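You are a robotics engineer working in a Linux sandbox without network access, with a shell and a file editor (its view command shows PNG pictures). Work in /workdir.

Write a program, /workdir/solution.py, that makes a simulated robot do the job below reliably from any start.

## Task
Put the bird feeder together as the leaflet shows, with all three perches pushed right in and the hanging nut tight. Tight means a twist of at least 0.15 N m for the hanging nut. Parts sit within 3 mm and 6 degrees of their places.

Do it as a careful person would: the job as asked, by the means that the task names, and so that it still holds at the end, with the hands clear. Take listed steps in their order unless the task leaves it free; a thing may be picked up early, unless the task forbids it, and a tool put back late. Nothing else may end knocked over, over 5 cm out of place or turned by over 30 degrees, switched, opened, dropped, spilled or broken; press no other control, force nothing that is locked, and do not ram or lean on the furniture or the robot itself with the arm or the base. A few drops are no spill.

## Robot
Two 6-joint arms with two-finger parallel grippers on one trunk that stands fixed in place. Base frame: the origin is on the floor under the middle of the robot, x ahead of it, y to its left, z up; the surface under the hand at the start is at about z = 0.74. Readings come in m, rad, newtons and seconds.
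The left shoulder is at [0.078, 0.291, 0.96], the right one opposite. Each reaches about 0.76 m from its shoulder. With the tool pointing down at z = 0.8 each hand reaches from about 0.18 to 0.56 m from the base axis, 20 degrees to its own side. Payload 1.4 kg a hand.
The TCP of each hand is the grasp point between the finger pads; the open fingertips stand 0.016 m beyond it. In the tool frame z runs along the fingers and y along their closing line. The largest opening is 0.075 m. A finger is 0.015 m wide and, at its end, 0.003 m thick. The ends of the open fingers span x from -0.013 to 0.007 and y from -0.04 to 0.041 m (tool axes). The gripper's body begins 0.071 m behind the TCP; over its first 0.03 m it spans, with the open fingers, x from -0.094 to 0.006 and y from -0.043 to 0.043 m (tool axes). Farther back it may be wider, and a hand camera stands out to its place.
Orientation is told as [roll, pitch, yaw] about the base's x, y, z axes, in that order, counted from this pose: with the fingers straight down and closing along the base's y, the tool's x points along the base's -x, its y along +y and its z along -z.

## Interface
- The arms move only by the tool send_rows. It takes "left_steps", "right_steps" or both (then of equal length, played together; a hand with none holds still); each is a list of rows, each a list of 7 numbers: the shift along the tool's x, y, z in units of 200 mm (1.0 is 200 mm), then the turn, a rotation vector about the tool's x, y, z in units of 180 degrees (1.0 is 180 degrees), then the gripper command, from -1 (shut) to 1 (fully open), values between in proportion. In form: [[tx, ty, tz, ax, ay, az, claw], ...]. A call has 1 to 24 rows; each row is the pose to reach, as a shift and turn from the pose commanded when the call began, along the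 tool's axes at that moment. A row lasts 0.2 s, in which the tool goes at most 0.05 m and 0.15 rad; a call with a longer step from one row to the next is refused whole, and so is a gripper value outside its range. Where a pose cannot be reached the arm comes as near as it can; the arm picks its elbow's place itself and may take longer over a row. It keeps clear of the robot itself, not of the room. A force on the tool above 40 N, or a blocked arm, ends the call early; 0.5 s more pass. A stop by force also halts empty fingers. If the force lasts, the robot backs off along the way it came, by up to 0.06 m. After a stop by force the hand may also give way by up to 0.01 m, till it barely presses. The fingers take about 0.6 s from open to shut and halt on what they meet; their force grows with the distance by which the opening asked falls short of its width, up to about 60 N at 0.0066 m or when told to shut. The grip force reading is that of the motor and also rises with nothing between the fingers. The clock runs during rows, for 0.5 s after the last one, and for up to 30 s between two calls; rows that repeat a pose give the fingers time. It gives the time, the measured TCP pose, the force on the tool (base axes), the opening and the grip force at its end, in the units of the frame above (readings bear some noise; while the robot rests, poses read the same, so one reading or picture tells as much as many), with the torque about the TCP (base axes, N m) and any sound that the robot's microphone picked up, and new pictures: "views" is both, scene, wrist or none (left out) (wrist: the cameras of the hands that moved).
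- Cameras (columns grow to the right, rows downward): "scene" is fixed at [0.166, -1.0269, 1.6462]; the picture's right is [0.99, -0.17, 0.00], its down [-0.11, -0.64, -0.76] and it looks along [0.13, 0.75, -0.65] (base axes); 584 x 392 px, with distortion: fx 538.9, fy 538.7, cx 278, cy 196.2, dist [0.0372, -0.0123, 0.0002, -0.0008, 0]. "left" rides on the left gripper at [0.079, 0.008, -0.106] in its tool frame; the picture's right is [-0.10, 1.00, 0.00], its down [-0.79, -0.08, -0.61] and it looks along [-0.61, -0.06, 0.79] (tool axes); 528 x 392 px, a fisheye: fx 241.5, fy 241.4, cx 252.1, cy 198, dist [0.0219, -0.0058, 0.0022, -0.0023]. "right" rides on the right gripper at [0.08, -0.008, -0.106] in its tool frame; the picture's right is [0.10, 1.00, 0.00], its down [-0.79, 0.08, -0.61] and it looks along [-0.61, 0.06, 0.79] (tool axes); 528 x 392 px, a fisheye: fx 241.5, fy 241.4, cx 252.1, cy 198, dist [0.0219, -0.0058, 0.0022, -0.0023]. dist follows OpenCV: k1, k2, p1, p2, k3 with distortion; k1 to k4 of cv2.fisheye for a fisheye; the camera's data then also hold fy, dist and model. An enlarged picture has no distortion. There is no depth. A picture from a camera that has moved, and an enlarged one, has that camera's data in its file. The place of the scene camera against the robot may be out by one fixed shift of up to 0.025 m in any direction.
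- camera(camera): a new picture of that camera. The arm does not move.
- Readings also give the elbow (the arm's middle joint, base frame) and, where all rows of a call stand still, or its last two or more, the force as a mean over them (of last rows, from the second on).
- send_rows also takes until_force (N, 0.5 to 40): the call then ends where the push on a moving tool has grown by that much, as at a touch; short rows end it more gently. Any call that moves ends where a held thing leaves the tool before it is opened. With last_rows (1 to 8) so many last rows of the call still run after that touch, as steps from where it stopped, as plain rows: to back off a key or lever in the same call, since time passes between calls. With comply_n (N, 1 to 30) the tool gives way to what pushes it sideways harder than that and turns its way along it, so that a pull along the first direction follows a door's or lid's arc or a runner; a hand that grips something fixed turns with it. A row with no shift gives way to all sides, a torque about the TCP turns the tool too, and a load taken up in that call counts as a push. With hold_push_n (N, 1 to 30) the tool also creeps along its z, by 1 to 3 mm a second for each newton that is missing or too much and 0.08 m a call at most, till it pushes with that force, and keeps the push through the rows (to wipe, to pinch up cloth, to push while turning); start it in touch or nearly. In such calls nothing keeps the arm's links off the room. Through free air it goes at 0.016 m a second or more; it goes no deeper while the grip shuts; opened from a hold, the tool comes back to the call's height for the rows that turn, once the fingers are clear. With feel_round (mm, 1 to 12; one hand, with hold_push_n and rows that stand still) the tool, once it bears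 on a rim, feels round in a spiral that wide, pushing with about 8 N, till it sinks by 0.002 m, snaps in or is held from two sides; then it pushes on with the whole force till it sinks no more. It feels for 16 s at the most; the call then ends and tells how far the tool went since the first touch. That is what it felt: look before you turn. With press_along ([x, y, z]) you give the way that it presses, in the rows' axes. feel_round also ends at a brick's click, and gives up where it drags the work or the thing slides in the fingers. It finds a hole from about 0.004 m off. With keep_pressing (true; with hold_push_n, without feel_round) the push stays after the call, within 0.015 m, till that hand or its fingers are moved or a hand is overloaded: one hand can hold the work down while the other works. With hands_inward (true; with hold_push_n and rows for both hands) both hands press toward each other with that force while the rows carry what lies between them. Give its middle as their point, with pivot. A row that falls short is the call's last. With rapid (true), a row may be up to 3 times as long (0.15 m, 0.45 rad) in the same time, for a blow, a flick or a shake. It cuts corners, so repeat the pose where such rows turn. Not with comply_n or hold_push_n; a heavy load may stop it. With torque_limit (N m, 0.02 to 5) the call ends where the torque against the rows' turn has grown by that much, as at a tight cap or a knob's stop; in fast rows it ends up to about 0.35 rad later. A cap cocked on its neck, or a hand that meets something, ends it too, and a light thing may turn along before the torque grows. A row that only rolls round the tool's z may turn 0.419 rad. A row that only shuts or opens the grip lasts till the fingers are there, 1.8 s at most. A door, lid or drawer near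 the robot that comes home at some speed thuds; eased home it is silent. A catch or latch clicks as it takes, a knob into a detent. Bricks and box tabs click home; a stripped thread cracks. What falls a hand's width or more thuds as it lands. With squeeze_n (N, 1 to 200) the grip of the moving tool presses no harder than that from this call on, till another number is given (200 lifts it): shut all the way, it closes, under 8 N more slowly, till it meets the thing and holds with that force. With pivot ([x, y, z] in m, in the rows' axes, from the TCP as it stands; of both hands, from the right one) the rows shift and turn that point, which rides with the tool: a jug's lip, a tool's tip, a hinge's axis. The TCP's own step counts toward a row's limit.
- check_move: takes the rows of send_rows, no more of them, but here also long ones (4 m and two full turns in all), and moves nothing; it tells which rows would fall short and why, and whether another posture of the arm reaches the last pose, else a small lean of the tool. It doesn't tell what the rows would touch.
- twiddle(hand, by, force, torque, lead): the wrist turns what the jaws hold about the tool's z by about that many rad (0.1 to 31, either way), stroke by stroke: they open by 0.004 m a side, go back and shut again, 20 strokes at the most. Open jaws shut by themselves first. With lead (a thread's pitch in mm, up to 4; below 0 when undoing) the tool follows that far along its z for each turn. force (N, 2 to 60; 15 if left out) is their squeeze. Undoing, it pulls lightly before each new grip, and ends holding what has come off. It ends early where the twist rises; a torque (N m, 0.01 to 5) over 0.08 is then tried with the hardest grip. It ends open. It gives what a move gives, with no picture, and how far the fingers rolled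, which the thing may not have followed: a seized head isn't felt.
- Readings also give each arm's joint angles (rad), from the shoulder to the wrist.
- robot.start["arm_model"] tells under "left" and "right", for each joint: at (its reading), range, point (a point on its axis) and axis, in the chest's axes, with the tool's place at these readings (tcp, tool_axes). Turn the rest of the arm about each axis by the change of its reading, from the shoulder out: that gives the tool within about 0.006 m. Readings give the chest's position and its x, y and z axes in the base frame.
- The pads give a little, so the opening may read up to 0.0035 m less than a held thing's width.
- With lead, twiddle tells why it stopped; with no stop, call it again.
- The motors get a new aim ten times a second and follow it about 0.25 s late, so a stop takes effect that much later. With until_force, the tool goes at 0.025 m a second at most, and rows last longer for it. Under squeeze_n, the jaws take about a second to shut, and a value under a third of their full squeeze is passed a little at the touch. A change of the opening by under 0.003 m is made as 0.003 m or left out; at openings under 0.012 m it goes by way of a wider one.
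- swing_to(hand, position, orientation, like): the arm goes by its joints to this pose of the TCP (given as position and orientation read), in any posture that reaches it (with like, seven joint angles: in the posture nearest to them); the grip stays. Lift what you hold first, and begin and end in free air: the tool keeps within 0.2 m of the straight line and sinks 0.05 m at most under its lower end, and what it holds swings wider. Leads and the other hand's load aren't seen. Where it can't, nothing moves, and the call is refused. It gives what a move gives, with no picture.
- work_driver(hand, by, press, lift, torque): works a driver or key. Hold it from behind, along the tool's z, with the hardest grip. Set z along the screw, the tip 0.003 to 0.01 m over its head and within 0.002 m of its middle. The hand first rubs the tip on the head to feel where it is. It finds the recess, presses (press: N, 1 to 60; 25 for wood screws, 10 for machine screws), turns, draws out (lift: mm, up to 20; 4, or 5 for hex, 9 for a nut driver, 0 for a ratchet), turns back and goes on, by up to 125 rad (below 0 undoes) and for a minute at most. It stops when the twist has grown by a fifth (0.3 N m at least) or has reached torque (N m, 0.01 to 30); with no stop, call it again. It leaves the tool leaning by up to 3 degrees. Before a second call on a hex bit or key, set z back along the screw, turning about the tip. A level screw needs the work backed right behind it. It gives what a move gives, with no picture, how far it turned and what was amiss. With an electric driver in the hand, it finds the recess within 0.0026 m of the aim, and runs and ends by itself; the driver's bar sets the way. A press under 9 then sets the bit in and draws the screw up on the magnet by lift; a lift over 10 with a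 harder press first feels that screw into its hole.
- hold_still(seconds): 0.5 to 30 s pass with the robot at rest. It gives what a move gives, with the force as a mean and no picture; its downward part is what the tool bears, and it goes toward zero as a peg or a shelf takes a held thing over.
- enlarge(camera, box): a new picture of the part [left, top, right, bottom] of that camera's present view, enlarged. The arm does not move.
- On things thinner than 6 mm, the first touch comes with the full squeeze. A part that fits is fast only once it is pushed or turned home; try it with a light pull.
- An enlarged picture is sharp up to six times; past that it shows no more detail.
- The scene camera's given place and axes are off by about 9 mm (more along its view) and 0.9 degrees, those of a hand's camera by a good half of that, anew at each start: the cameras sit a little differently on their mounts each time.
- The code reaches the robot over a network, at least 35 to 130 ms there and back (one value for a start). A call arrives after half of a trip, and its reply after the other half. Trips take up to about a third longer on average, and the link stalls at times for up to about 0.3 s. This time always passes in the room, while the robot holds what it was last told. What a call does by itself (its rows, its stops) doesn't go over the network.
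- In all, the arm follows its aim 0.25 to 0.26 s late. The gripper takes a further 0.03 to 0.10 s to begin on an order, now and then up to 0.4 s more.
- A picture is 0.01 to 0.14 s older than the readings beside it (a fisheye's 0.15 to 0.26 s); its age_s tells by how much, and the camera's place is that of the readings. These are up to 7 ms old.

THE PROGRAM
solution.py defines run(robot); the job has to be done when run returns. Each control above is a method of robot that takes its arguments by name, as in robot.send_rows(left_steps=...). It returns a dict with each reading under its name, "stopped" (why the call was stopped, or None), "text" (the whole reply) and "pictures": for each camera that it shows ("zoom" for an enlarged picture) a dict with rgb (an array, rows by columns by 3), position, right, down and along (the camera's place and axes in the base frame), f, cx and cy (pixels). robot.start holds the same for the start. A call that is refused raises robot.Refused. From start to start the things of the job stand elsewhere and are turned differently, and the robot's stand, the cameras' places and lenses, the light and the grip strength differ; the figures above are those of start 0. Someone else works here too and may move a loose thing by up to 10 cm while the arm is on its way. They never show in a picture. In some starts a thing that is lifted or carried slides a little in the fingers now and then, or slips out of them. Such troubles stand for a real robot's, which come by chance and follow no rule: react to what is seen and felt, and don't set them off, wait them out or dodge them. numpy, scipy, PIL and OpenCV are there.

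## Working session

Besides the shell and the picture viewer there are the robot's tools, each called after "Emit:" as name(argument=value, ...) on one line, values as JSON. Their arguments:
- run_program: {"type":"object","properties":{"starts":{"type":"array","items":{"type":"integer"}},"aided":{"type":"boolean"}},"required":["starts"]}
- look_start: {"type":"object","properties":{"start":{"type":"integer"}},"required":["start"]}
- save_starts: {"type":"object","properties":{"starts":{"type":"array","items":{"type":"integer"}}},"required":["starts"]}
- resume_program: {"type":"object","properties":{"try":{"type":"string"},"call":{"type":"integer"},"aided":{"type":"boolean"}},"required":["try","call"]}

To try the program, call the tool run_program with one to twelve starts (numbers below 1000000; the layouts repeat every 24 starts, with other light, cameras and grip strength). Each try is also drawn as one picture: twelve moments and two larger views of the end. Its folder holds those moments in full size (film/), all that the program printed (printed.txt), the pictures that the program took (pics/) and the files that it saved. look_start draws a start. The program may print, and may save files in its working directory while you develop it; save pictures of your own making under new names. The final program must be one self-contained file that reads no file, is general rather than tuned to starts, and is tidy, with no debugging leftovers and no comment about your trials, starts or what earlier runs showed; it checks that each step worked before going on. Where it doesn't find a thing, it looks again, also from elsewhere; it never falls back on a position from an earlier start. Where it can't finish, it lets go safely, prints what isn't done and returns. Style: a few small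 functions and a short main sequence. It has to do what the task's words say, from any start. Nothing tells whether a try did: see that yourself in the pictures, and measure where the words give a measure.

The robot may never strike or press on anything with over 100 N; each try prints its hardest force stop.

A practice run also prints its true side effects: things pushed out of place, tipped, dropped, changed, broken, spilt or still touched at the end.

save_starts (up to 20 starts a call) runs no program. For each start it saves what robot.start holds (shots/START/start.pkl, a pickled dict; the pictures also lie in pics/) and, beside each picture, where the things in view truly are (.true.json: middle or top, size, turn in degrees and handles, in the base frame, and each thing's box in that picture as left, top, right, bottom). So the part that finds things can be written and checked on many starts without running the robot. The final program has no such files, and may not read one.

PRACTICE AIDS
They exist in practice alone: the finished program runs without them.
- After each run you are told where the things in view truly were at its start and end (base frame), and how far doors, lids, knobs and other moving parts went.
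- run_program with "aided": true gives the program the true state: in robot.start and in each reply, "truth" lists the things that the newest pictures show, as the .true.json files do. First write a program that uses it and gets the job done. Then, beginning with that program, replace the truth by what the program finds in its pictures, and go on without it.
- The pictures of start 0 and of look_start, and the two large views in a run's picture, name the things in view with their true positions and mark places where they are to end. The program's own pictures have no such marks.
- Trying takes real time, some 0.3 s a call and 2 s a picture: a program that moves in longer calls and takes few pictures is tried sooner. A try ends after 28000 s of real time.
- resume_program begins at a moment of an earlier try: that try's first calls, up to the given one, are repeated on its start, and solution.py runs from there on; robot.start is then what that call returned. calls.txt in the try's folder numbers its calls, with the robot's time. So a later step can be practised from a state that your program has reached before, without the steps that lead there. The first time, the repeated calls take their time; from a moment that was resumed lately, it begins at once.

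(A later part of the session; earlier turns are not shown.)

```bash
cd /workdir && cat src/g_perch.py
```

```text
# ---------------------------------------------------------------- fitting parts

HOME, MOUTH = 30 * MM, 48 * MM                     # how far out a tenon's tip is when home, and a socket's mouth

# Heights over the board at which a part meets its fit, is let go, and sits.
HEIGHTS = {kind: array(heights) * MM for kind, heights in {
    CONE: (182, 52, 13.5), COLLAR: (26, 13.5, 13.5), TUBE: (72.5, 63.5, 63.5), ROOF: (168, 139.5, 139.5),
    NUT: (182, 178, 178)}.items()}
NUT_SEAT, PITCH = 172.3 * MM, 1 * MM
EYE_GRIP = Grip(tip_grips(25, (0, -10), pi / 2), spin(Z, angles(24)), 5.1, 40, 35)


def doubt_across(part, base):
    """How unsure the part's place against its base is, across its own axis."""
    rows = (both(part.pose).T @ part.seen_from(base))[:2]
    return np.sqrt(np.linalg.eigvalsh(rows @ part.belief.cov @ rows.T).max())


def tenon_shows(arm, perch):
    """Whether the tenon of a held perch is not hidden by a green socket."""
    allow_slide(perch, 1)
    look(arm, perch)
    picture, pose = photograph(arm, perch), inv(arm.camera.pose) @ perch.pose
    side = np.arctan2(*inv(pose)[1::-1, 3]) + np.linspace(-0.6, 0.6, 5)
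    points = apply(pose, array([(4.1 * np.cos(a), 4.1 * np.sin(a), z) for a in side for z in range(2, 10)]) * MM)
    for solids, at in [(PERCH.solids, perch.pose), *arm.solids()]:
        points = points[first_hit(solids, inv(arm.camera.pose) @ at, np.zeros(3), points) > 1]
    return len(points) > 4 and np.median(sample(features(picture.rgb), picture.pixels(points[None]))[0, :, 1]) < 0.25


def enter(track, meet, depth, marks):
    """Brings a held part onto or into its base at this height, and so much deeper. It looks at the part and at
    these marks, with the other hand too if need be; where the part bears on a rim or goes past its socket,
    it backs off and tries again."""
    arm, part, eyes = track.arm, track.part, [track.arm]
    for attempt in range(5):
        track.settle(meet + 0.007, 1.5 * MM)
        allow_slide(part, 1)
        seen = []
        for eye in eyes:
            look(eye, part)
            seen += [look(eye, mark) for mark in marks]
        if attempt in (1, 3) or attempt == 0 and (doubt_across(part, track.base) > 0.6 * MM or not any(seen)):
            arm.other.grip(0)
            point = apply(track.base.pose @ track.frame, Z * (meet + 0.007))
            if watch_across(arm.other, point, part.pose[:3, 2], 0.6 if part.kind is PERCH else 0.1):
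                eyes = [arm, arm.other]
                arm.other.allow_play()
                seen += [look(arm.other, mark) for mark in marks]
                look(arm.other, part)
        if False in seen and not any(seen):
            raise Trouble("cannot see the feeder")
        track.settle(meet + 0.003, 0.7 * MM)
        if track.sink(meet - depth) or track.wiggle(meet - depth) or track.probe(meet + 0.003, meet - depth):
            if part.kind is not PERCH or not (tenon_shows(arm, part) or track.astray > 7 * MM):
                return
            arm.glide(shift(part.pose[:3, 2], meet + 0.007 - track.height) @ arm.pose, 0.25)
            allow_slide(part, 3)
            arm.allow_play()
        arm.bench.dish.loosen(spread(1, 1, 0, 0, 0, 1))
    raise Trouble("the %s does not go in" % part.kind.name)


def confirm(arm, part, marks):
    """Looks at a part on the feeder, from elsewhere too if need be; tells whether it is where it is believed.
    A perch is looked at from its side."""
    axis = part.pose[:3, 2] * (part.kind is PERCH)
    for steep in (0.7, 0.4) if axis.any() else (None, 0.7, 0.3):
        if steep is None or watch(arm, part.middle, lambda joints, ways, distances: -3 * (
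                abs(ways @ axis) + abs(ways[:, 2] - steep) + abs(distances - 0.22)) - 0.2 * norm(joints - arm.joints)):
            if [look(arm, thing) for thing in marks + [part]][-1]:
                return True
    return False


def check_seat(arm, part, marks, limits):
    """Makes sure that a part is within these limits of its seat, where it is believed, and gives how far off it is.
    One that was felt to go home need not show there, if it shows nowhere else."""
    base, seat, felt = part.parent, part.local, part.known
    part.known = True
    if not confirm(arm, part, marks):
        part.lose()
        if not sweep(arm.bench, [part]):
            if not felt:
                raise Trouble("cannot find the " + part.kind.name)
            print("not sure: the %s was felt to go home, but does not show there" % part.kind.name)
            part.place(base, seat, spread(1, 1, 1, 2, 2, 5))
        part.attach(base)
    off = inv(seat) @ part.local
    twisted = part.kind is COLLAR and abs(wrap(turned(Z, X, off[:3, 0]), COLLAR.period)) > 7 * DEG
    askew = twisted or off[2, 2] < np.cos(9 * DEG)
    part.known, part.strayed = True, bool(askew or (abs(off[:3, 3]) > limits).any())
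    if part.strayed:
        part.attach(None)
        raise Trouble("the %s is not in its place" % part.kind.name)
    part.seated = part.kind not in (PERCH, NUT)
    return off[:3, 3]


def plan_perch(bench, perch, detour):
    taken = [other.local[:3, 2] for other in bench.perches if other.parent is bench.collar]
    way = shift(Z, array([MOUTH + 0.012, HOME]))
    return best((*plan_carry(bench, perch, bench.collar.pose @ socket @ way, detour), socket)
                for socket in SOCKETS if all(axis @ socket[:3, 2] < 0.5 for axis in taken))


def fit_perch(bench, perch):
    collar = bench.collar
    if perch.parent is not collar:
        arm, hold, socket = prepare(bench, perch, lambda detour: plan_perch(bench, perch, detour))
        pick(arm, perch, hold)
        track = Track(arm, perch, collar, socket, [MOUTH + 0.012, HOME])
        watch_near(arm, collar.middle + 0.02 * Z, track.tool(MOUTH))
        if not any([look(arm, part) for part in (collar, bench.dish)]):
            raise Trouble("cannot see the feeder")
        arm.travel(track.tool(MOUTH + 0.017))
        with suppress(Slip):
            enter(track, MOUTH, MOUTH - HOME - 0.004, [collar, bench.dish])
            arm.glide(track.tool(HOME), 0.25, 0 * Z)
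            arm.press(-4 * perch.pose[:3, 2])
        let_go(arm, perch, collar)
        if is_home(arm, perch, socket):
            return
    push_home(bench, perch)


def is_home(arm, perch, socket):
    """Measures whether a perch that has just been pushed is right in."""
    bench = arm.bench
    perch.place(bench.collar, socket @ shift(Z, HOME), spread(0.4, 0.4, 3, 3, 3, 0.1), socket @ shift(Z, MOUTH - 0.004))
    bench.dish.loosen(spread(1.5, 1.5, 0, 0, 0, 1))
    return check_seat(arm, perch, [bench.collar], array([4, 4, 15]) * MM)[2] < 2 * MM


def beyond(perch, gap):
    return frame(apply(perch.pose, Z * (74 * MM + gap)))


def plan_push(bench, perch):
    """The mark, the arm, and the tool's pose against the fingertips, for pushing on the end of a perch."""
    inward = -perch.pose[:3, 2]
    tools = hand_poses(0 * Z, angles(18), np.arange(-0.9, 0.7, 0.25), (-0.5, 0, 0.5)) @ shift(Z, -0.01)
    tools = tools[(tools[:, :3, 2] @ inward > -0.3) & (tools[:, :3, 0] @ inward > -0.4)]
    ways = array([beyond(perch, 0.02), beyond(perch, 0)]) @ tools[:, None]
    marks = [arm.rate(ways, [0], perch) for arm in bench.arms]
    return best((row.max(), arm, tools[row.argmax()]) for row, arm in zip(marks, bench.arms))


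def push_home(bench, perch):
    """Pushes on the end of a perch with shut fingertips; the perches fit loosely, and work their way out in time."""
    mark, arm, tool = plan_push(bench, perch)
    arm.grip(0)
    if mark > 0:
        arm.travel(beyond(perch, 0.02) @ tool)
        perch.loosen(spread(0, 0, 2, 0, 0, 0), perch.local)
        if not any([look(arm, part) for part in (bench.dish, perch)]):
            raise Trouble("cannot see the feeder")
        arm.settle(beyond(perch, 0.013) @ tool, 2 * MM)
        arm.glide(shift(Z, MM) @ beyond(perch, -1.5 * MM) @ tool, 0.15)
        arm.press(-2.5 * perch.pose[:3, 2])
        arm.glide(beyond(perch, 0.02) @ tool)
    if not is_home(arm, perch, max(SOCKETS, key=lambda socket: socket[:3, 2] @ perch.local[:3, 2])):
        raise Trouble("a perch does not go right in")


def plan_stack(bench, part, detour):
    return plan_carry(bench, part, bench.dish.pose @ shift(Z, np.linspace(OVER, HEIGHTS[part.kind][1], 3)), detour)


def plan_turning(bench):
    """The mark, the arm, and the tool's pose against the nut at the start of half a turn clockwise."""
    way = bench.dish.pose @ shift(Z, HEIGHTS[NUT][2]) @ spin(Z, -np.linspace(0, pi, 7))
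    rated = [(rate_ways(arm, bench.nut, way, EYE_GRIP.poses, EYE_GRIP), arm) for arm in bench.arms]
    return best((marks.max(), arm, chain(EYE_GRIP.turns, EYE_GRIP.poses)[marks.argmax()]) for marks, arm in rated)


def last_steps(bench):
    """How well the nut can be put on and turned, and the perches be pushed, where the feeder stands."""
    mark = min(1, 2 * plan_turning(bench)[0])
    for perch in bench.perches:
        mark = mark and min(mark, 3 * plan_push(bench, perch)[0])
    return mark and min(mark, 8 * plan_stack(bench, bench.nut, 0.2)[0])


def stack(bench, part):
    dish, (_, stop, seat) = bench.dish, HEIGHTS[part.kind]
    if part.rides_on(dish):
        return
    arm, hold = prepare(bench, part, lambda detour: plan_stack(bench, part, detour),
                        lambda: last_steps(bench) if part is bench.roof else 1)
    if part is bench.collar:
        find_lugs(arm)
    pick(arm, part, hold)
    base = bench.collar if part is bench.tube else dish
    track = Track(arm, part, base, shift(Z, -FLOOR * (base is not dish)), np.linspace(OVER, stop, 3))
    marks = [other for other in (bench.collar, bench.roof, dish) if other.rides_on(dish)]
    watch_near(arm, bench.rod.pose[:3, 3] - 0.06 * Z, track.tool(OVER))
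    if not any([look(arm, other) for other in marks + [bench.rod]]):
        raise Trouble("cannot see the feeder")
    arm.travel(track.tool(OVER + 0.006))
    try:
        with suppress(Slip):
            lower(track, marks)
    except Trouble:
        arm.glide(track.tool(OVER + 0.006))
        raise
    let_go(arm, part, base)
    turn = turned(Z, X, part.local[:3, 0]) if part is bench.nut else turned(Z, X, track.frame[:3, 0])
    part.place(base, frame(track.frame[:3, 3] + Z * seat, Z * turn), spread(0.6, 0.6, 2, 1.5, 1.5, 3))
    check_seat(arm, part, marks[-1:], 4.5 * MM)


def lower(track, marks):
    """Brings a held part from over the rod down to where it is let go."""
    arm, part, (meet, stop, _) = track.arm, track.part, HEIGHTS[track.part.kind]
    if meet < 0.1:
        allow_slide(part, 1)
        look(arm, part)
        arm.glide(track.tool(meet + 0.025))
    enter(track, meet, min(meet - stop, 0.012), marks + [arm.bench.rod] * int(meet > 0.1))
    if stop < meet - 0.013:
        park(arm.other)
        arm.glide(track.tool(stop + 0.008), 0.3)
        if not track.sink(stop):
            raise Trouble("the %s does not go down" % part.kind.name)


def follow_feeder(arm):
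    """Finds by the perches how far the feeder has been turned clockwise, short of a third of a turn."""
    dish, before, picture = arm.bench.dish, arm.bench.dish.local, photograph(arm)
    dish.loosen(spread(1, 1, 0, 0, 0, 3))
    for perch in arm.bench.perches:
        perch.loosen(spread(0, 0, 0.7, 0, 0, 0))
    for dish.local in before @ spin(Z, -angles(30)[:10]):
        if any(measure(arm, perch, picture) for perch in arm.bench.perches):
            return turned(Z, dish.local[:3, 0], before[:3, 0])
    dish.local = before
    return 0.0


class Strokes:
    """Half turns of the nut by its eye. The hand's turn counts clockwise from its first pose against the nut."""

    def __init__(self, bench):
        self.dish, self.roof, self.nut = bench.dish, bench.roof, bench.nut
        mark, self.arm, self.first = plan_turning(bench)
        if mark == 0:
            raise Cramped("cannot reach the nut's eye")

    def tool(self, turn):
        return self.dish.pose @ shift(Z, self.nut.local[2, 3]) @ spin(Z, -turn) @ self.first

    def reached(self, pose):
        return turned(Z, pose[:3, 1], self.tool(pi / 2)[:3, 1]) + pi / 2

    def swing(self, turn, **options):
        poses = self.tool(np.linspace(self.reached(self.arm.pose), turn, 40))
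        return self.arm.follow(self.arm.joints_for(poses), **options)

    def begin(self):
        """Brings the open fingers round the eye."""
        arm = self.arm
        arm.grip(EYE_GRIP.gap)
        arm.travel(arm.pose_at(arm.way_out(self.tool(np.linspace(0, pi, 7)))[-1]))
        if not [look(arm, part) for part in (self.nut, self.roof)][-1]:
            raise Trouble("cannot see the feeder")
        arm.follow(arm.way_out([self.tool(self.reached(arm.pose))])[::-1], 0.3)

    def stroke(self, longest, push):
        """Turns the nut, pressing it down; tells whether the wrist felt it tight or the heavy feeder turned along."""
        arm, nut = self.arm, self.nut
        start = (turned(Z, nut.local[:3, 0], self.first[:3, 1]) + 0.3) % pi - 0.3
        self.swing(start)
        look(arm, self.roof)
        arm.settle(self.tool(start), 1.2 * MM)
        arm.grip(0, EYE_GRIP.squeeze)
        if not EYE_GRIP.holds(arm):
            raise Trouble("missed the nut's eye")
        stopped = self.swing(min(pi, start + longest), push=-push * Z, torque_limit=0.3)
        end = self.reached(arm.pose)
        arm.grip(EYE_GRIP.gap)
        dragged = follow_feeder(arm)
        self.first = spin(Z, dragged) @ self.first
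        height = max(nut.local[2, 3] - PITCH * (end - start) / 2 / pi, NUT_SEAT)
        nut.place(self.dish, frame(Z * height, Z * (turned(Z, X, self.first[:3, 1]) - end)),
                  spread(0.2, 0.2, 1, 0.2, 0.2, 5))
        return stopped or dragged > 20 * DEG

    def finish(self):
        way = self.arm.way_out(self.tool(np.linspace(0, pi, 7)))
        self.swing(self.reached(self.arm.pose_at(way[0])))
        self.arm.follow(way, 0.3)


def tighten(bench, nut):
    """Turns the nut until it seems tight, and bears that out with a short stroke that presses down harder."""
    strokes = Strokes(bench)
    strokes.begin()
    tight = any(strokes.stroke(2 * pi, 4) and strokes.stroke(0.7, 10) for _ in range(18))
    strokes.finish()
    confirm(strokes.arm, nut, [bench.roof])
    if not tight or nut.local[2, 3] > NUT_SEAT + 2.5 * MM:
        raise Trouble("the nut does not get tight")
```

```bash
cd /workdir && cat src/f_handle.py src/h_job.py
```

```text
# ---------------------------------------------------------------- handling

ROUND = spin(Z, angles(18))
FEEDER_WEIGHT = 10                                 # in newtons; the loose parts weigh next to nothing
OVER = ROD_TOP + 7 * MM                            # the height over the board at which a part clears the rod


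class Grip:
    """Ways to hold a part: poses of the tool in its frame, turns that leave it the same, width, squeeze,
    how much wider the fingers open, poses that are second best, and poses for a part that has fallen over."""

    def __init__(self, poses, turns, width, squeeze, slack=22, makeshift=(), righting=()):
        self.poses, self.worth = array([*poses, *makeshift]), np.repeat([1, 0.4], [len(poses), len(makeshift)])
        self.righting = array([*poses, *righting])
        self.turns, self.width, self.squeeze = turns, width * MM, squeeze
        self.gap = min((width + slack) * MM, OPEN)

    def holds(self, arm):
        return arm.claw == -1 and abs(arm.gap - self.width + 0.001) < 0.004


def tip_grips(heights, tilts, yaws=0.0, across=SAME):
    """Poses of the tool that hold with the ends of the fingers at these heights of a part's axis."""
    return chain(shift(Z, array(heights) * MM), across, hand_poses(0 * Z, yaws, array(tilts) * DEG), shift(Z, -0.01))


def side_grips(heights, tilts):
    """Tip grips in which the hand leans toward the part's x, with its camera on top or below."""
    return np.vstack([tip_grips(heights, tilts), tip_grips(heights, -array(tilts), pi)])


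GRIPS = {
    DISH: Grip(tip_grips((160, 177), (-30, -15, 0), angles(18)), SAME[None], 6, 60),
    CONE: Grip(np.vstack([tip_grips(9.5, (12, 16, 20)), tip_grips(11, (-10, -25))]), ROUND, 38, 35,
               righting=[*side_grips((6, 10), (30, 40, 50, 65, 75, 85, 95, 110, 135)), *tip_grips(12, (25, 40, 50))]),
    COLLAR: Grip(tip_grips(46, (-30, 12, 16, 20), angles(18)[:6]), THIRDS, 56, 55,
                 righting=side_grips((30, 46), (45, 60, 75, 90, 135))),
    PERCH: Grip(tip_grips(49.5, (-25, -15, -5, 5, 12), pi, inv(LYING)), spin(Z, angles(36)), 12, 60, 8,
                np.vstack([tip_grips(49.5, (-10, 0), 0, inv(LYING)),
                           tip_grips(49.5, (-10, 0, 12, 24), pi, inv(LYING))]) @ shift(Z, -0.004)),
    TUBE: Grip(tip_grips((55, 70), (-55, -40, -25, -10)), ROUND, 54.6, 20, righting=side_grips(55, (45, 60, 75))),
    ROOF: Grip(tip_grips(26, (-45, -30, -15, 0, 12)), ROUND, 25.2, 45),
    NUT: Grip(tip_grips(6, (-130, -110, -95, -80, -70, 70, 90, 110, 130)), ROUND, 26, 45, 18,
              righting=side_grips(6, (25, 40))),
}


def rate_ways(arm, part, way, holds, grip=None):
    """The marks for bringing a part along a way, for each turn and hold."""
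    grip = grip or GRIPS[part.kind]
    return arm.rate(way @ (grip.turns[:, None] @ holds)[:, :, None], [grip.gap, grip.width], part)


def approach(tools, length):
    """These poses of the tool, drawn back as steeply as the pads allow."""
    across = tools[..., :3, 1]
    return frame(unit(Z - across * across[..., 2:]) * length) @ tools


def to_lift(bench, part, least=0.045):
    """How far a part has to be lifted, to be off the rod if it is on it."""
    on_rod = part is not bench.dish and norm((part.middle - bench.dish.middle)[:2]) < 0.02
    return max(least, (BOARD + OVER + 0.004 - part.pose[2, 3]) * on_rod)


def rate_grasps(arm, part, holds):
    """The marks for taking a part where it is, for each turn and hold."""
    grip = GRIPS[part.kind]
    tools = part.pose @ grip.turns[:, None] @ holds
    lifts = np.linspace(to_lift(arm.bench, part), 0, int(to_lift(arm.bench, part) / 0.06) + 2)
    return arm.rate(np.stack([approach(tools, lift) for lift in lifts], 2), [grip.gap, grip.width], part)


def from_over(pose):
    return shift(Z, array([0.045, 0])) @ pose


def plan_carry(bench, part, way, detour=0.0):
    """The mark, arm and hold for picking a part up and bringing it along a way. A hold that can only be taken
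    after the part has been moved counts with the share `detour`."""
    plans, holds = [], GRIPS[part.kind].poses
    ends = [rate_ways(arm, part, way, holds).max(0) * GRIPS[part.kind].worth for arm in bench.arms]
    for arm, marks in zip(bench.arms, array(ends)):
        if marks.any():
            marks[marks > 0] *= rate_grasps(arm, part, holds[marks > 0]).max(0)
        plans.append((marks.max(), arm, holds[marks.argmax()]))
    if detour * np.max(ends) > best(plans)[0]:
        lifted = max(rate_grasps(arm, part, holds).max() for arm in bench.arms)
        plans.append((detour * np.max(ends) * lifted ** 0.3, None, None))
    return best(plans)


def open_for(arm, part, joints):
    """Opens the fingers round a part, a little wider than they need if there is room in this posture."""
    gaps = np.minimum(GRIPS[part.kind].gap + array([0, 0.005, 0.01]), OPEN)
    arm.grip(max(gaps, key=lambda gap: gap + min(3 * (arm.clearance(joints[None], [gap], part)[0] - 0.002), 0)))


def grasp(arm, part, hold):
    """Shuts the hand on a part."""
    grip, marks = GRIPS[part.kind], rate_grasps(arm, part, hold[None])
    if not marks.any():
        raise Cramped("the %s arm cannot reach the %s" % (arm.side, part.kind.name))
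    hold, planned = grip.turns[marks.argmax()] @ hold, part.pose
    open_for(arm, part, arm.joints_for(part.pose @ hold))
    arm.travel(approach(part.pose @ hold, 0.045))
    for length in (0.02, 0):
        if not look(arm, part) or abs(twist_between(planned, part.pose)[5]) > 20 * DEG:
            raise Trouble("the %s is not as it was" % part.kind.name)
        arm.settle(approach(part.pose @ hold, length), 1.3 * MM + 0.1 * length)
    arm.grip(0, grip.squeeze)
    if not grip.holds(arm):
        raise Trouble("missed the " + part.kind.name)
    part.picked_at, arm.gripped = None if part.strayed else part.pose, arm.gap
    part.place(arm, inv(hold), spread(0.1, 0.4, 0.1, 1, 0.1, 1))
    allow_slide(part, 2)


def allow_slide(part, size):
    """Allows that a held part has slid by some millimetres, and as many degrees, between the pads."""
    part.loosen(spread(*size * array([1, 0.1, 1, 0.3, 1.3, 0.3])), shift(Z, 0.01))
    part.loosen(spread(0, 0, 0, 0, 0, 1.3 * size * bool(part.kind.period)), part.local)


def pick(arm, part, hold, lift=0.045):
    grasp(arm, part, hold)
    arm.bear(FEEDER_WEIGHT * (part.kind is DISH))
    arm.settle(shift(Z, to_lift(arm.bench, part, lift)) @ arm.pose, 3 * MM)
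    if not look(arm, part):
        raise Trouble("lost the " + part.kind.name)


class Track:
    """A straight way of a held part along the z of a frame fixed on another part; stations are heights on it."""

    def __init__(self, arm, part, base, frames, stations):
        self.arm, self.part, self.base, grip = arm, part, base, GRIPS[part.kind]
        ways = base.pose @ chain(frames, grip.turns)[:, None] @ shift(Z, array(stations))
        marks = arm.rate(ways @ inv(part.local), [grip.gap, grip.width], part, 4 * MM)
        if marks.max() == 0:
            raise Cramped("the %s arm cannot bring the %s there" % (arm.side, part.kind.name))
        self.frame = chain(frames, grip.turns)[marks.argmax()]
        self.up = (base.pose @ self.frame)[2, :3] * [1, 1, 0]
        self.aside = shift(self.up, 0.8 * MM)      # a level part dips as it starts to move

    def tool(self, height, sway=SAME):
        return self.base.pose @ self.frame @ shift(Z, height) @ self.aside @ sway @ inv(self.part.local)

    @property
    def height(self):
        return (inv(self.base.pose @ self.frame) @ self.part.pose)[2, 3]

    @property
    def astray(self):
        return norm((inv(self.base.pose @ self.frame) @ self.part.pose)[:2, 3])

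    def settle(self, height, within):
        self.arm.settle(self.tool(height), within, self.part.local[:3, 3], self.part.pose[:3, 2])

    def sink(self, stop):
        """Goes down in short steps as long as the part follows; tells whether it got there."""
        for k, height in enumerate(np.r_[np.arange(self.height - 0.006, stop, -0.006), stop - 0.002, stop - 0.003]):
            self.arm.glide(self.tool(height), 0.25, -min(k, 1) * self.part.pose[:3, 2])
            if self.height < stop + 0.001 or self.height > height + 0.0045:
                break
        return self.height < stop + 0.002

    def wiggle(self, stop):
        """Presses lightly while it leads the part round in a spiral, and turns a keyed one to and fro;
        tells whether the part then goes down."""
        t = np.linspace(0, 1, 100)
        spiral = 2.5 * MM * np.sin(pi * t ** 1.5) * np.exp(8j * pi * t)
        turns = np.sin(6 * pi * t) * 3.5 * DEG * (self.part.kind is COLLAR)
        poses = self.tool(self.height, frame(np.c_[spiral.real, spiral.imag, 0 * t], np.outer(turns, Z)))
        self.arm.follow(self.arm.joints_for(poses), 0.25, -3.5 * self.part.pose[:3, 2], rows=28)
        return self.sink(stop)

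    def probe(self, start, stop):
        """Tries again from this height, a little aside or turned; tells whether the part went down anywhere."""
        first, ring = self.aside, np.arctan2(self.up[1], self.up[0]) + array([0, 1, -1, 2, -2, 3]) * pi / 3
        asides = frame(2.7 * MM * np.c_[np.cos(ring), np.sin(ring), 0 * ring])
        for aside in spin(Z, array([2.5, -2.5, 5, -5]) * DEG) if self.part.kind is COLLAR else asides:
            self.arm.glide(self.tool(start), 0.25, 0 * Z)
            self.aside = first @ aside
            self.settle(start, MM)
            if self.sink(stop):
                return True
        self.aside = first
        return False


def let_go(arm, part, parent):
    arm.bear(0)
    part.attach(parent)
    open_for(arm, part, arm.joints)
    arm.withdraw()


def look_over(arm, parts):
    """Looks at parts that stand together, from half above; tells whether the first was seen."""
    watch_over(arm, parts[0].middle * [1, 1, 0] + Z * (BOARD + 0.04))
    return [look(arm, part) for part in parts][0]


def find_lugs(arm):
    """Looks closely at the lugs, which alone show how the dish is turned."""
    dish, lugs = arm.bench.dish, arm.bench.lugs
    if look_over(arm, [dish]) and (picture := photograph(arm, lugs)):
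        dish.loosen(spread(0, 0, 0, 0, 0, 3))
        measure(arm, lugs, picture, [lugs.pose])
        dish.local, lugs.local = lugs.pose, SAME


def set_down(arm, part, goals):
    """Sets a held part down at the easiest of these poses."""
    grip = GRIPS[part.kind]
    goals = chain(goals, grip.turns)
    marks = arm.rate(from_over(goals[:, None]) @ inv(part.local), [grip.gap, grip.width], part, 4 * MM)
    goal = goals[marks.argmax()]
    arm.travel(shift(Z, 0.02) @ goal @ inv(part.local))
    allow_slide(part, 2)
    look(arm, part)
    arm.settle(shift(Z, 0.009) @ goal @ inv(part.local), 2 * MM)
    arm.glide(shift(Z, -0.002) @ goal @ inv(part.local), 0.15)
    let_go(arm, part, None)
    part.rest_again(5)
    part.strayed = False
    if not look_over(arm, [other for other in (arm.bench.collar,) if other.parent is part] + [part]):
        part.lose()
        take_stock(arm.bench, [part])


def any_spots(bench):
    return bench.dice.uniform([bench.board[0, 0], -0.35, -pi], [bench.board[1, 0], 0.35, pi], (900, 3))


def spots_near(bench, spot):
    return bench.dice.normal(spot, [0.02, 0.02, 0.25], (25, 3))


def free_places(bench, part, spots, tilt=None):
    """The poses for those spots (x, y, yaw) at which a part, with all that rides on it, would stand free on the board:
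    at rest, or at this tilt."""
    rest = part.kind.lying(np.arccos(part.kind.rest[2, 2]) if tilt is None else tilt)
    load = [other for other in bench.parts if other.known and other.rides_on(part)]
    skin = apply(rest @ inv(part.pose), np.vstack([apply(other.pose, other.kind.skin) for other in load]))
    skin = np.vstack([skin * [share, share, 1] for share in (0.3, 0.65, 1)])
    on_board = (abs(spots[:, :2] - bench.board.mean(0)) < BOARD_SIZE / 2 - 0.6 * part.kind.bulk[0][1] - 0.015).all(1)
    poses = frame(spots[on_board] * [1, 1, 0] + Z * BOARD, spots[on_board] * Z)
    standing = apply(poses, skin[skin[:, 2] < 0.09])
    room = np.minimum(bench.distance(standing, load, room=False), bench.distance(standing + 0.03 * Z, load))
    return poses[room.min(1, initial=1) > 0.012] @ rest


def arrange(bench, part, mark):
    """Moves a part to the place on the board that gets the best mark, unless its mark is good already."""
    here, spots, top, chosen = part.local, any_spots(bench), 1.5 * mark(), None
    for _ in range(3 * int(top < 1.5 * bench.good)):
        for goal in free_places(bench, part, spots)[:120]:
            part.local = goal
            worth = mark()
            part.local = here
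            if worth > top:
                ease, arm, hold = plan_carry(bench, part, from_over(goal))
                if worth * ease ** 0.3 > top:
                    top, chosen = worth * ease ** 0.3, (arm, hold, goal)
        spots = spots_near(bench, spot_of(chosen[2], part.kind)) if chosen else any_spots(bench)
    if chosen:
        arm, hold, goal = chosen
        pick(arm, part, hold, 0.02)
        set_down(arm, part, goal)
        park(arm)


def make_room(bench, part, holds):
    """Moves away what keeps both hands from taking a part by one of these holds."""
    def mark():
        return max(rate_grasps(arm, part, holds).max() for arm in bench.arms)

    for other in sorted(bench.parts, key=lambda other: norm((other.middle - part.middle)[:2])):
        if other is part or other.parent or other is bench.dish and bench.roof.rides_on(other) or mark() > 0:
            continue
        here, other.local = other.local, shift(Z, -1) @ other.local
        helps = mark() > 0
        other.local = here
        if helps:
            arrange(bench, other, mark)


def is_amiss(bench, part):
    """Whether a part has fallen over, or into the dish."""
    tilt = np.arccos(np.clip(part.pose[2, 2], -1, 1)) - np.arccos(part.kind.rest[2, 2])
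    in_dish = norm((part.middle - bench.dish.middle)[:2]) < 0.08
    return part.strayed and not part.parent and (abs(tilt) > 10 * DEG or in_dish)


def pick_up_fallen(bench, part):
    """Sets a part that is amiss back on the board: at rest, or leaning so little that it rights itself,
    or else at least in a better place to do so."""
    kind, holds, plans = part.kind, GRIPS[part.kind].righting, []
    make_room(bench, part, holds)
    takes = [rate_grasps(arm, part, holds).max(0) for arm in bench.arms]
    leans = [lean * DEG for lean in (20, 35, 50) if kind.rest is SAME and lean < 25 + 30 * (kind in (CONE, ROOF))]
    for rank, tilt in enumerate([None, *leans, *(fall for fall in kind.falls if kind.rest is SAME and abs(fall) > 1)]):
        for goal in free_places(bench, part, any_spots(bench), tilt)[:40]:
            for arm, take in zip(bench.arms, takes):
                if take.any():
                    marks = rate_ways(arm, part, from_over(goal), holds[take > 0]).max(0) * take[take > 0]
                    worth = marks.max() * 0.4 ** rank / (1 + 3 * norm(goal[:2, 3] - part.middle[:2]))
                    plans.append((worth, arm, holds[take > 0][marks.argmax()], goal))
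    if not any(plan[0] for plan in plans):
        raise Cramped("cannot pick up the fallen " + kind.name)
    _, arm, hold, goal = best(plans)
    pick(arm, part, hold)
    set_down(arm, part, goal)
    park(arm)


def prepare(bench, part, plan, outlook=lambda: 1):
    """Moves the feeder, while its rod is free, and then the part, if that makes for a better plan; gives the plan."""
    make_room(bench, part, GRIPS[part.kind].poses)
    if not bench.roof.rides_on(bench.dish):
        arrange(bench, bench.dish, lambda: (ahead := outlook()) and ahead * plan(0.15)[0])
    arrange(bench, part, lambda: plan(0)[0])
    mark, *how = plan(0)
    if mark == 0 or outlook() == 0:
        raise Cramped("there is no room or reach for the " + part.kind.name)
    return how


# ---------------------------------------------------------------- the job

def free_hands(bench):
    """Puts back what a hand still holds, and takes both hands away."""
    for arm in sorted(bench.arms, key=lambda arm: len(arm.held)):
        for part in [part for part in arm.held if part.parent is arm]:
            goals = free_places(bench, part, any_spots(bench))[:40] if part.picked_at is None else part.picked_at
            set_down(arm, part, goals)
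        if arm.clearance(arm.joints[None])[0] < 0.005:
            arm.grip(min(arm.gap + 0.02, OPEN))
            with suppress(Trouble):
                arm.withdraw()
        park(arm)
    park(*bench.arms)


def lower_and_open(bench):
    """The last resort: brings what a hand holds straight down until it touches, and lets go of it."""
    for arm in bench.arms:
        if arm.held:
            drop = min(apply(part.pose, part.kind.skin)[:, 2].min() for part in arm.held) - BOARD
            path = arm.line(shift(Z, -drop) @ arm.pose)
            arm.follow(path[np.isfinite(path).all(1)], 0.3, until_force=6)
            let_go(arm, next(part for part in arm.held if part.parent is arm), None)


def do_step(bench, step, part):
    if any(arm.held for arm in bench.arms):
        take_stock(bench, [bench.dish])
    free_hands(bench)
    take_stock(bench, bench.parts)
    for fallen in bench.parts * 3:
        if is_amiss(bench, fallen):
            pick_up_fallen(bench, fallen)
    step(bench, part)


def attempt(action, bench, *details):
    """Tries an action several times, by and by asking for an easier layout, and where it was cramped
    with less room to spare; tells whether it worked."""
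    bench.slack, bench.left.shunned, bench.right.shunned = 0.0, [], []
    for bench.good in [0.15] * 4 + [0.25] * 3 + [0.35] * 3:
        try:
            action(bench, *details)
            return True
        except Trouble as why:
            print("trouble:", why)
            bench.slack = min(bench.slack + 1.5 * MM * isinstance(why, Cramped), 3 * MM)
            for arm in bench.arms:
                arm.shunned += [] if isinstance(why, Slip) else [arm.joints]
    return False


def steps(bench):
    """The leaflet's steps; at the end the perches are pushed home once more."""
    perches = [(fit_perch, perch) for perch in bench.perches]
    return [(stack, bench.cone), (stack, bench.collar), *perches, (stack, bench.tube), (stack, bench.roof),
            (stack, bench.nut), (tighten, bench.nut), *perches]


def run(robot):
    bench = Bench(robot)
    ready = attempt(survey, bench) and attempt(find_parts, bench)
    to_do = steps(bench)
    while ready and to_do and attempt(do_step, bench, *to_do[0]):
        to_do.pop(0)
    if not attempt(free_hands, bench):
        attempt(lower_and_open, bench)
    for step, part in to_do:
        print("not done: %s (%s)" % (step.__name__.replace("_", " "), part.kind.name))
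```

```bash
cd /workdir && cat src/d_arm.py
```

```text
# ---------------------------------------------------------------- moving

ARMS_APART = 0.035                                 # the robot itself keeps its arms about this far from each other
JOINT_CHOICES = np.arange(1, 64)[:, None] >> np.arange(6) & 1
STIFFNESS = array([80, 80, 80, 10, 10, 10])        # of the joints, in N m per rad
FRICTION = array([(4, 2.5, 6.6, 6, 6.8, 7.4), (0, 33, 6, 0, 0, 0)]) / 1000   # in rad, and per metre of the hand's lever


def shortest_way(nodes, is_open):
    """The open legs that lead from the first node to the second, if any; legs are tried only as they are needed."""
    cost, proven = cdist(nodes, nodes) + 0.2, set()
    for _ in range(400):
        before, way = dijkstra(cost, indices=0, return_predecessors=True)[1], [1]
        while before[way[0]] >= 0:
            way.insert(0, before[way[0]])
        for a, b in set(zip(way, way[1:])) - proven:
            if not is_open(nodes[a], nodes[b]):
                cost[a, b] = cost[b, a] = 0
                break
            proven.add((a, b))
        else:
            return list(zip(nodes[way], nodes[way[1:]]))
    return []


class Arm(Hand):
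    """Drives one arm. `aim` is where its motors are told to be; it leads the joints by their friction and load."""

    def __init__(self, bench, side):
        super().__init__(bench.belief, bench.robot.start, side)
        self.bench, self.claw, self.outward = bench, 1.0, 1 if side == "left" else -1
        self.read(tool_pose(bench.robot.start, side))
        self.aim = self.joints
        self.gripped, self.burden = 0.0, 0.0       # the width and the weight of what it holds
        self.force = np.zeros(3)                   # on the tool, beyond that weight
        self.shunned = []                          # postures in which the present step went wrong

    @property
    def other(self):
        return next(arm for arm in self.bench.arms if arm is not self)

    @property
    def held(self):
        return [part for part in self.bench.parts if part.known and part.rides_on(self)]

    def send(self, aims, loaded, **options):
        """Plays joint aims as rows, and tells whether a limit ended them. Only a load keeps a long lead."""
        start, way = self.joints, np.vstack([self.aim, *aims])
        poses = self.linkage.forward(way + self.strain(way, self.burden * Z))
        steps = twist_between(SAME, inv(poses[0]) @ poses[1:])
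        rows = np.c_[steps[:, :3] / 0.2, steps[:, 3:] / pi, np.full(len(steps), self.claw)].tolist()
        try:
            reply = self.bench.robot.send_rows(**{self.side + "_steps": rows}, **options)
        except self.bench.robot.Refused as why:
            self.aim = self.joints
            raise Trouble("a move was refused: %s" % why)
        self.read(tool_pose(reply, self.side))
        self.gap, self.force = reply[self.side + "_finger_gap"], reply[self.side + "_force"] + self.burden * Z
        fell_short = "out of reach" in reply["text"]
        lead = aims[-1] - self.joints if loaded else self.free_lead(aims[-1] - self.joints, self.joints - start)
        self.aim = self.joints + lead * (not reply["stopped"] and not fell_short)
        for part in self.held:
            if part.parent is self and (self.gap < 0.6 * self.gripped or "left the tool" in reply["text"]):
                self.burden = 0
                part.lose()
                raise Slip("the %s slipped out" % part.kind.name)
        if fell_short and np.ptp(way, axis=0).any():
            raise Trouble("the %s arm did not get there" % self.side)
        if reply["stopped"] and not options.keys() & {"torque_limit", "until_force"}:
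            raise Trouble("the %s arm was stopped: %s" % (self.side, reply["stopped"]))
        return bool(reply["stopped"])

    def friction(self, joints):
        return FRICTION[0] + FRICTION[1] * abs(self.load(joints))

    def free_lead(self, reckoned, moved):
        """Blends the reckoned lead with what friction makes likely after a move, so that errors don't add up."""
        friction = self.friction(self.joints)
        likely = np.where(abs(moved) > 0.01, np.sign(moved) * friction, np.clip(reckoned, -friction, friction))
        return likely + np.clip(reckoned - likely, -1.5 * friction, 1.5 * friction) / 2

    def strain(self, joints, force):
        """How far ahead each joint has to be aimed for the fingertips to push with this force."""
        return self.linkage.screws(joints, 0.01 * Z)[..., :3] @ force / STIFFNESS

    def efforts(self, path):
        """How many rows each step of a path of joint angles takes at the top speed."""
        steps = twist_between(self.linkage.forward(path[:-1]), self.linkage.forward(path[1:]))
        turns = abs(np.diff(path, axis=0)).max(1)
        return np.max([norm(steps[:, :3]) / 0.04, norm(steps[:, 3:]) / 0.12, turns / 0.17], 0)

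    def follow(self, path, pace=1.0, push=None, rows=1, **options):
        """Follows a dense path of joint angles at a share of the top speed, aiming ahead by each joint's friction.
        Where it is to touch something, `push` is the force on that. Tells whether a limit ended the move."""
        if not np.isfinite(path).all():
            raise Trouble("the %s arm cannot reach" % self.side)
        clock = np.r_[0, np.cumsum(self.efforts(path) / pace + 1e-9)]
        count = max(int(clock[-1]) + 1, rows)
        ticks = np.r_[0.4, np.arange(1, count), count - 0.4, count] if count > 1 else np.ones(1)
        marks = np.stack([np.interp(np.r_[0, ticks] / count * clock[-1], clock, joint) for joint in path.T], 1)
        lead, aims = self.aim - self.joints, [self.aim]
        for before, joints, friction in zip(marks, marks[1:], self.friction(marks[1:])):
            lead = np.where(abs(joints - before) > 0.0007, np.sign(joints - before) * friction, lead)
            step = array([aims[-1], joints + lead + (0 if push is None else self.strain(joints, push))])
            aims += list(np.linspace(*step, int(self.efforts(step)[0] / 1.15) + 2)[1:])
        aims = aims[1:] + aims[-1:] * (3 if count > 3 else 1)
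        return any(self.send(aims[first:first + 22], push is not None or first + 22 < len(aims), **options)
                   for first in range(0, len(aims), 22))

    def line(self, goal):
        """The joint angles along the straight way to this pose."""
        path = self.joints_for(nudge(self.pose, np.linspace(0, 1, 25)[:, None] * twist_between(self.pose, goal)))
        return np.vstack([self.joints, path[1:]])

    def glide(self, goal, pace=0.4, push=None):
        self.follow(self.line(goal), pace, push)

    def press(self, force):
        self.send([self.aim + share * self.strain(self.joints, force) for share in (0.3, 0.6, 1, 1)], True)

    def rebalance(self, force):
        """Adds this force for good, without moving."""
        aim = self.aim
        self.press(force)
        self.aim = aim

    def bear(self, weight):
        """Takes up or gives back a weight on the spot, as the soft joints would else sag or spring back."""
        if weight != self.burden:
            self.rebalance((weight - self.burden) * Z)
        self.burden = weight

    def settle(self, goal, within=MM, point=np.zeros(3), axis=Z):
        """Glides to a pose, and trims until this point of the tool is close to its place, above all across the axis.
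        As each joint that moves lands a little off, it moves only those that are worth it.
        Where it meets something firm, it eases off and stays."""
        weights = np.diag([1, 1, 1, 0.04, 0.04, 0.04]) - np.pad(0.55 * np.outer(axis, axis), (0, 3))
        stuck = 0
        for attempt in range(8):
            miss = weights @ twist_between(self.pose @ frame(point), goal @ frame(point))
            if norm(miss) < within * (1 + 0.06 * attempt) or stuck == 2:
                return
            rates = weights @ self.linkage.screws(self.joints, point).T * JOINT_CHOICES[:, None]
            turns = np.linalg.pinv(rates) @ miss
            costs = norm((rates @ turns[..., None])[..., 0] - miss) ** 2 + (rates ** 2).sum((1, 2)) * 0.003 ** 2
            trim = array([self.joints, self.joints + turns[costs.argmin()]])
            self.follow(self.line(goal) if norm(miss) > 4 * MM else trim, 0.4)
            if norm(self.force) > 12:
                return self.rebalance(0.8 * self.force)
            left = weights @ twist_between(self.pose @ frame(point), goal @ frame(point))
            stuck = (stuck + 1) * (left @ miss > 0.7 * miss @ miss)

    def grip(self, gap, squeeze=30):
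        """Opens the fingers to this gap, or shuts them with this force."""
        self.claw = float(np.clip(2 * gap / OPEN - 1, -1, 1))
        self.send([self.aim] * (3 if gap else 6), not gap, squeeze_n=squeeze)

    def balls(self, joints, gaps):
        """Spheres round hand and arm, some room to spare included: their centres for each posture, and radii."""
        links = frame(self.values[:3]) @ self.linkage.links(joints + self.bias(joints))
        finger = np.vstack([FINGER_BALLS + [0, gap / 2, 0, 0] for gap in gaps])
        hand = np.vstack([finger, finger * [1, -1, 1, 1], PALM_BALLS + [0, 0, 0, 0.002]])
        points, wrist = self.linkage.points, self.linkage.wrist
        forward = unit(points[4] - wrist)
        centres = [apply(links[:, 1], np.linspace(points[1], points[2], 4)[1:3]),
                   apply(links[:, 2], np.linspace(points[2], points[3], 5)),
                   apply(links[:, 3], array([wrist + 0.068 * forward, points[3] + 0.045 * forward])),
                   apply(links[:, 5] @ self.linkage.tool, hand[:, :3])]
        return np.concatenate(centres, 1), np.r_[np.full(9, 0.052), hand[:, 3]]

    def clearance(self, joints, gaps=None, part=None):
        """For each posture, the least room round this arm with what it holds, or with these gaps at this part."""
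        centres, radii = self.balls(joints, gaps or [self.gap])
        if self.held and part is None:
            skin = apply(inv(self.pose), np.vstack([apply(held.pose, held.kind.skin) for held in self.held]))
            centres = np.concatenate([centres, apply(self.pose_at(joints), skin)], 1)
            radii = np.r_[radii, np.zeros(len(skin))]
        room = np.minimum(self.bench.distance(centres, self.held + [part]), self.other.distance(centres) - ARMS_APART)
        upper_arm, offsets = centres[:, 1:2] - centres[:, :1], centres[:, 7:] - centres[:, :1]
        shares = np.clip((offsets * upper_arm).sum(-1) / norm(upper_arm) ** 2, -1, 2)
        room[:, 7:] = np.minimum(room[:, 7:], norm(offsets - shares[..., None] * upper_arm) - 0.044)
        return (room - radii).min(1)

    def distance(self, points):
        """How far points are from this arm."""
        centres, radii = self.balls(self.joints[None], [self.gap])
        return (cdist(centres[0], points.reshape(-1, 3)) - radii[:, None]).min(0).reshape(points.shape[:-1])

    def leeway(self, joints):
        """How far each posture is from the joints' limits and from a stretched elbow."""
        low, high = self.linkage.limits.T
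        to_limits = np.minimum(joints - low, high - joints).min(-1)
        return np.nan_to_num(np.minimum(to_limits, 0.43 * joints[..., 2] ** 2), nan=-1)

    def way_out(self, poses):
        """The freest short path away from one of these poses: up, back along the fingers, or toward the shoulder."""
        paths = []
        for pose in poses:
            back, home = -pose[:3, 2], unit((self.linkage.points[0] - pose[:3, 3]) * [1, 1, 0])
            paths += [self.joints_for(shift(unit(way), np.linspace(0, 0.045, 16)) @ pose)
                      for way in (Z, back, Z + back, 3 * Z + home, Z + home)]
        paths = [path for path in paths if self.leeway(path).min() > 0]
        if not paths:
            raise Trouble("the %s arm has no way out" % self.side)
        return max(paths, key=lambda path: np.minimum(self.clearance(path[::3]), 0.004).sum()
                   + 0.02 * min(self.leeway(path).min(), 0.1))

    def withdraw(self):
        self.follow(self.way_out([self.pose]), 0.4)

    def rate(self, poses, gaps, part, slack=0.0):
        """Marks from 0 to 1 for each row of stations: 0 if one is out of reach or touches something.
        A plan that is under way may have some slack."""
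        slack += self.bench.slack
        joints = self.joints_for(poses.reshape(-1, 4, 4)).reshape(poses.shape[:-2] + (6,))
        marks = np.clip((self.leeway(joints).min(-1) - 0.04 + 5 * slack) / 0.3, 0, 1) ** 0.5
        marks *= abs(np.diff(np.nan_to_num(joints), axis=-2)).max((-1, -2), initial=0) < 1
        for posture in self.shunned:
            marks *= 1 - 0.85 * np.exp(-(norm(np.nan_to_num(joints) - posture).min(-1) / 0.4) ** 2)
        for station in range(poses.shape[-3])[::-1]:
            alive = marks > 0
            if alive.any():
                room = self.clearance(joints[alive, station], gaps, part)
                marks[alive] *= np.clip((room - 0.002 + slack) / 0.01, 0, 1) ** 0.4
        return marks

    def levelled(self, joints, ups, heights=None):
        """These postures with the tool leant so that these directions in it point up, and at these heights."""
        poses = self.pose_at(joints)
        poses[:, :3, :3] = rot(np.cross((poses[:, :3, :3] @ ups[..., None])[..., 0], Z)) @ poses[:, :3, :3]
        if heights is not None:
            poses[:, 2, 3] = heights
        return self.joints_for(poses)

    def route(self, goal, room, scatter):
        """The legs of a way to these joint angles that keeps this room, or as much as its ends allow.
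        What is held stays level if it is to end so."""
        ends, dice = array([self.joints, goal]), self.bench.dice
        tips, tight = self.pose_at(ends), self.clearance(ends) - 0.002
        level = self.held and norm(tips[0, 2, :3] - tips[1, 2, :3]) < 0.2

        def is_free(path):
            away = cdist(self.pose_at(path)[:, :3, 3], tips[:, :3, 3])
            return self.clearance(path) >= np.minimum((tight + 0.15 * away).min(1), room)

        def between(a, b):
            path = np.linspace(a, b, int(abs(a - b).max() / 0.025) + 2)
            rows = np.linspace(*self.pose_at(array([a, b]))[:, 2], len(path))
            return self.levelled(path, unit(rows[:, :3]), rows[:, 3]) if level else path

        def is_open(a, b):
            path = between(a, b)
            return self.leeway(path).min() > min(self.leeway(ends).min() - 0.005, 0.05) and is_free(path).all()

        if is_open(*ends):
            return [between(*ends)]
        mixed = ends[0] + dice.uniform(0, 1, (600, 6)) * (ends[1] - ends[0]) + dice.normal(0, scatter, (600, 6))
        for _ in range(2 * bool(level)):
            mixed = self.levelled(mixed[self.leeway(mixed) > 0], tips[0, 2, :3])
        nodes = np.vstack([self.joints_for(chain(shift(Z, 0.015 * np.arange(1, 9) ** 1.33), tips)), mixed])
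        nodes = nodes[self.leeway(nodes) > 0.07]
        nodes = np.vstack([ends, nodes[is_free(nodes)][:90]])
        return [between(*leg) for leg in shortest_way(nodes, is_open)]

    def travel(self, goal):
        """Goes to a pose through free air."""
        if not self.try_travel(goal):
            self.shunned.append(np.nan_to_num(self.joints_for(goal)))
            raise Trouble("no free way for the %s arm" % self.side)

    def try_travel(self, goal):
        joints = self.joints_for(goal)
        possible = self.leeway(joints) > 0 and self.clearance(joints[None])[0] > -0.008
        for room, scatter in ((0.02, 0.3), (0.015, 0.6), (0.01, 0.2)) * int(possible):
            if legs := self.route(joints, room, scatter):
                for leg in legs:
                    self.follow(leg, 0.7 if self.held else 1)
                return True
        return False


class Bench:
    """The robot, its arms, the parts, and the room round them."""
    PLATFORM = array([(-0.2, -0.44, 0.80), (0.168, 0.44, 0.862)])
    POST = array([(-0.025, -0.025, 0.8), (0.025, 0.025, 1.6)])
    SIDES = 0.56

    def __init__(self, robot):
        self.robot, self.belief, self.dice = robot, Belief(), np.random.default_rng(0)
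        self.parts = [Part(self.belief, kind) for kind in (DISH, ROOF, COLLAR, CONE, TUBE, PERCH, PERCH, PERCH, NUT)]
        self.dish, self.roof, self.collar, self.cone, self.tube, *self.perches, self.nut = self.parts
        self.rod, self.lugs = Part(self.belief, ROD, self.dish, shift(Z, ROD_TOP)), Part(self.belief, LUGS, self.dish)
        self.arms = self.left, self.right = Arm(self, "left"), Arm(self, "right")
        self.cradles = [Part(self.belief, CRADLES) for _ in self.perches]
        self.board = array([(0.17, -0.5), (0.7, 0.5)])
        self.calibrated = False                    # until then, the arms stay above all parts
        self.good = 0.15                           # a plan with this mark is not worth moving things for
        self.slack = 0.0                           # by so much plans may eat into the room to spare

    def outside(self, points):
        """How far points are beyond the board's edge."""
        return (abs(points[..., :2] - self.board.mean(0)) - np.ptp(self.board, axis=0) / 2).max(-1)

    def ground(self, points):
        """The height of the board, or of the table beside it, under these points."""
        return np.interp(self.outside(points), (-0.005, 0.012), (BOARD, TABLE))

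    def room(self, points):
        """How far points are from the ground, the robot, the side tables, and the leaflet behind the board."""
        (x, y, z), foot = points.T, self.board[1, 0] + 0.015 if self.calibrated else 0.515
        for u, v, _ in (part.middle for part in self.parts if part.known and part.strayed):
            foot = np.maximum(foot, u + 0.03 - 3 * (y - v) ** 2)
        leaflet = np.maximum(0.9 * (foot - x) + 0.43 * (z - BOARD), z - 1.01)
        robot = [norm(points - np.clip(points, *corners)) for corners in (self.PLATFORM, self.POST)]
        floor = self.ground(points) if self.calibrated else BOARD + ROD_TOP
        return np.min([z - floor + 0.0015, leaflet, np.maximum(self.SIDES - abs(y), z - 0.98), *robot], 0)

    def distance(self, points, ignored=(), room=True):
        """How far points are from the parts and cradles where they were last seen, and from the room.
        Long distances come out too short."""
        cylinders = [(part.pose @ pose, *sizes) for part in self.parts + self.cradles
                     if part not in ignored for pose, *sizes in part.kind.bulk]
        shape, points = points.shape[:-1], points.reshape(-1, 3)
        least = self.room(points) if room else np.full(len(points), np.inf)
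        for pose, radius, low, high, bore in cylinders:
            away = cdist(apply(pose, Z[None] * (low + high) / 2), points)[0] - np.hypot(radius, (high - low) / 2)
            near = np.flatnonzero(away < np.minimum(least, 0.075))
            u, v, w = apply(inv(pose), points[near]).T
            out, beyond = np.maximum(np.hypot(u, v) - radius, bore - np.hypot(u, v)), np.maximum(low - w, w - high)
            away[near] = np.where((out > 0) & (beyond > 0), np.hypot(out, beyond), np.maximum(out, beyond))
            least = np.minimum(least, away)
        return least.reshape(shape)
```

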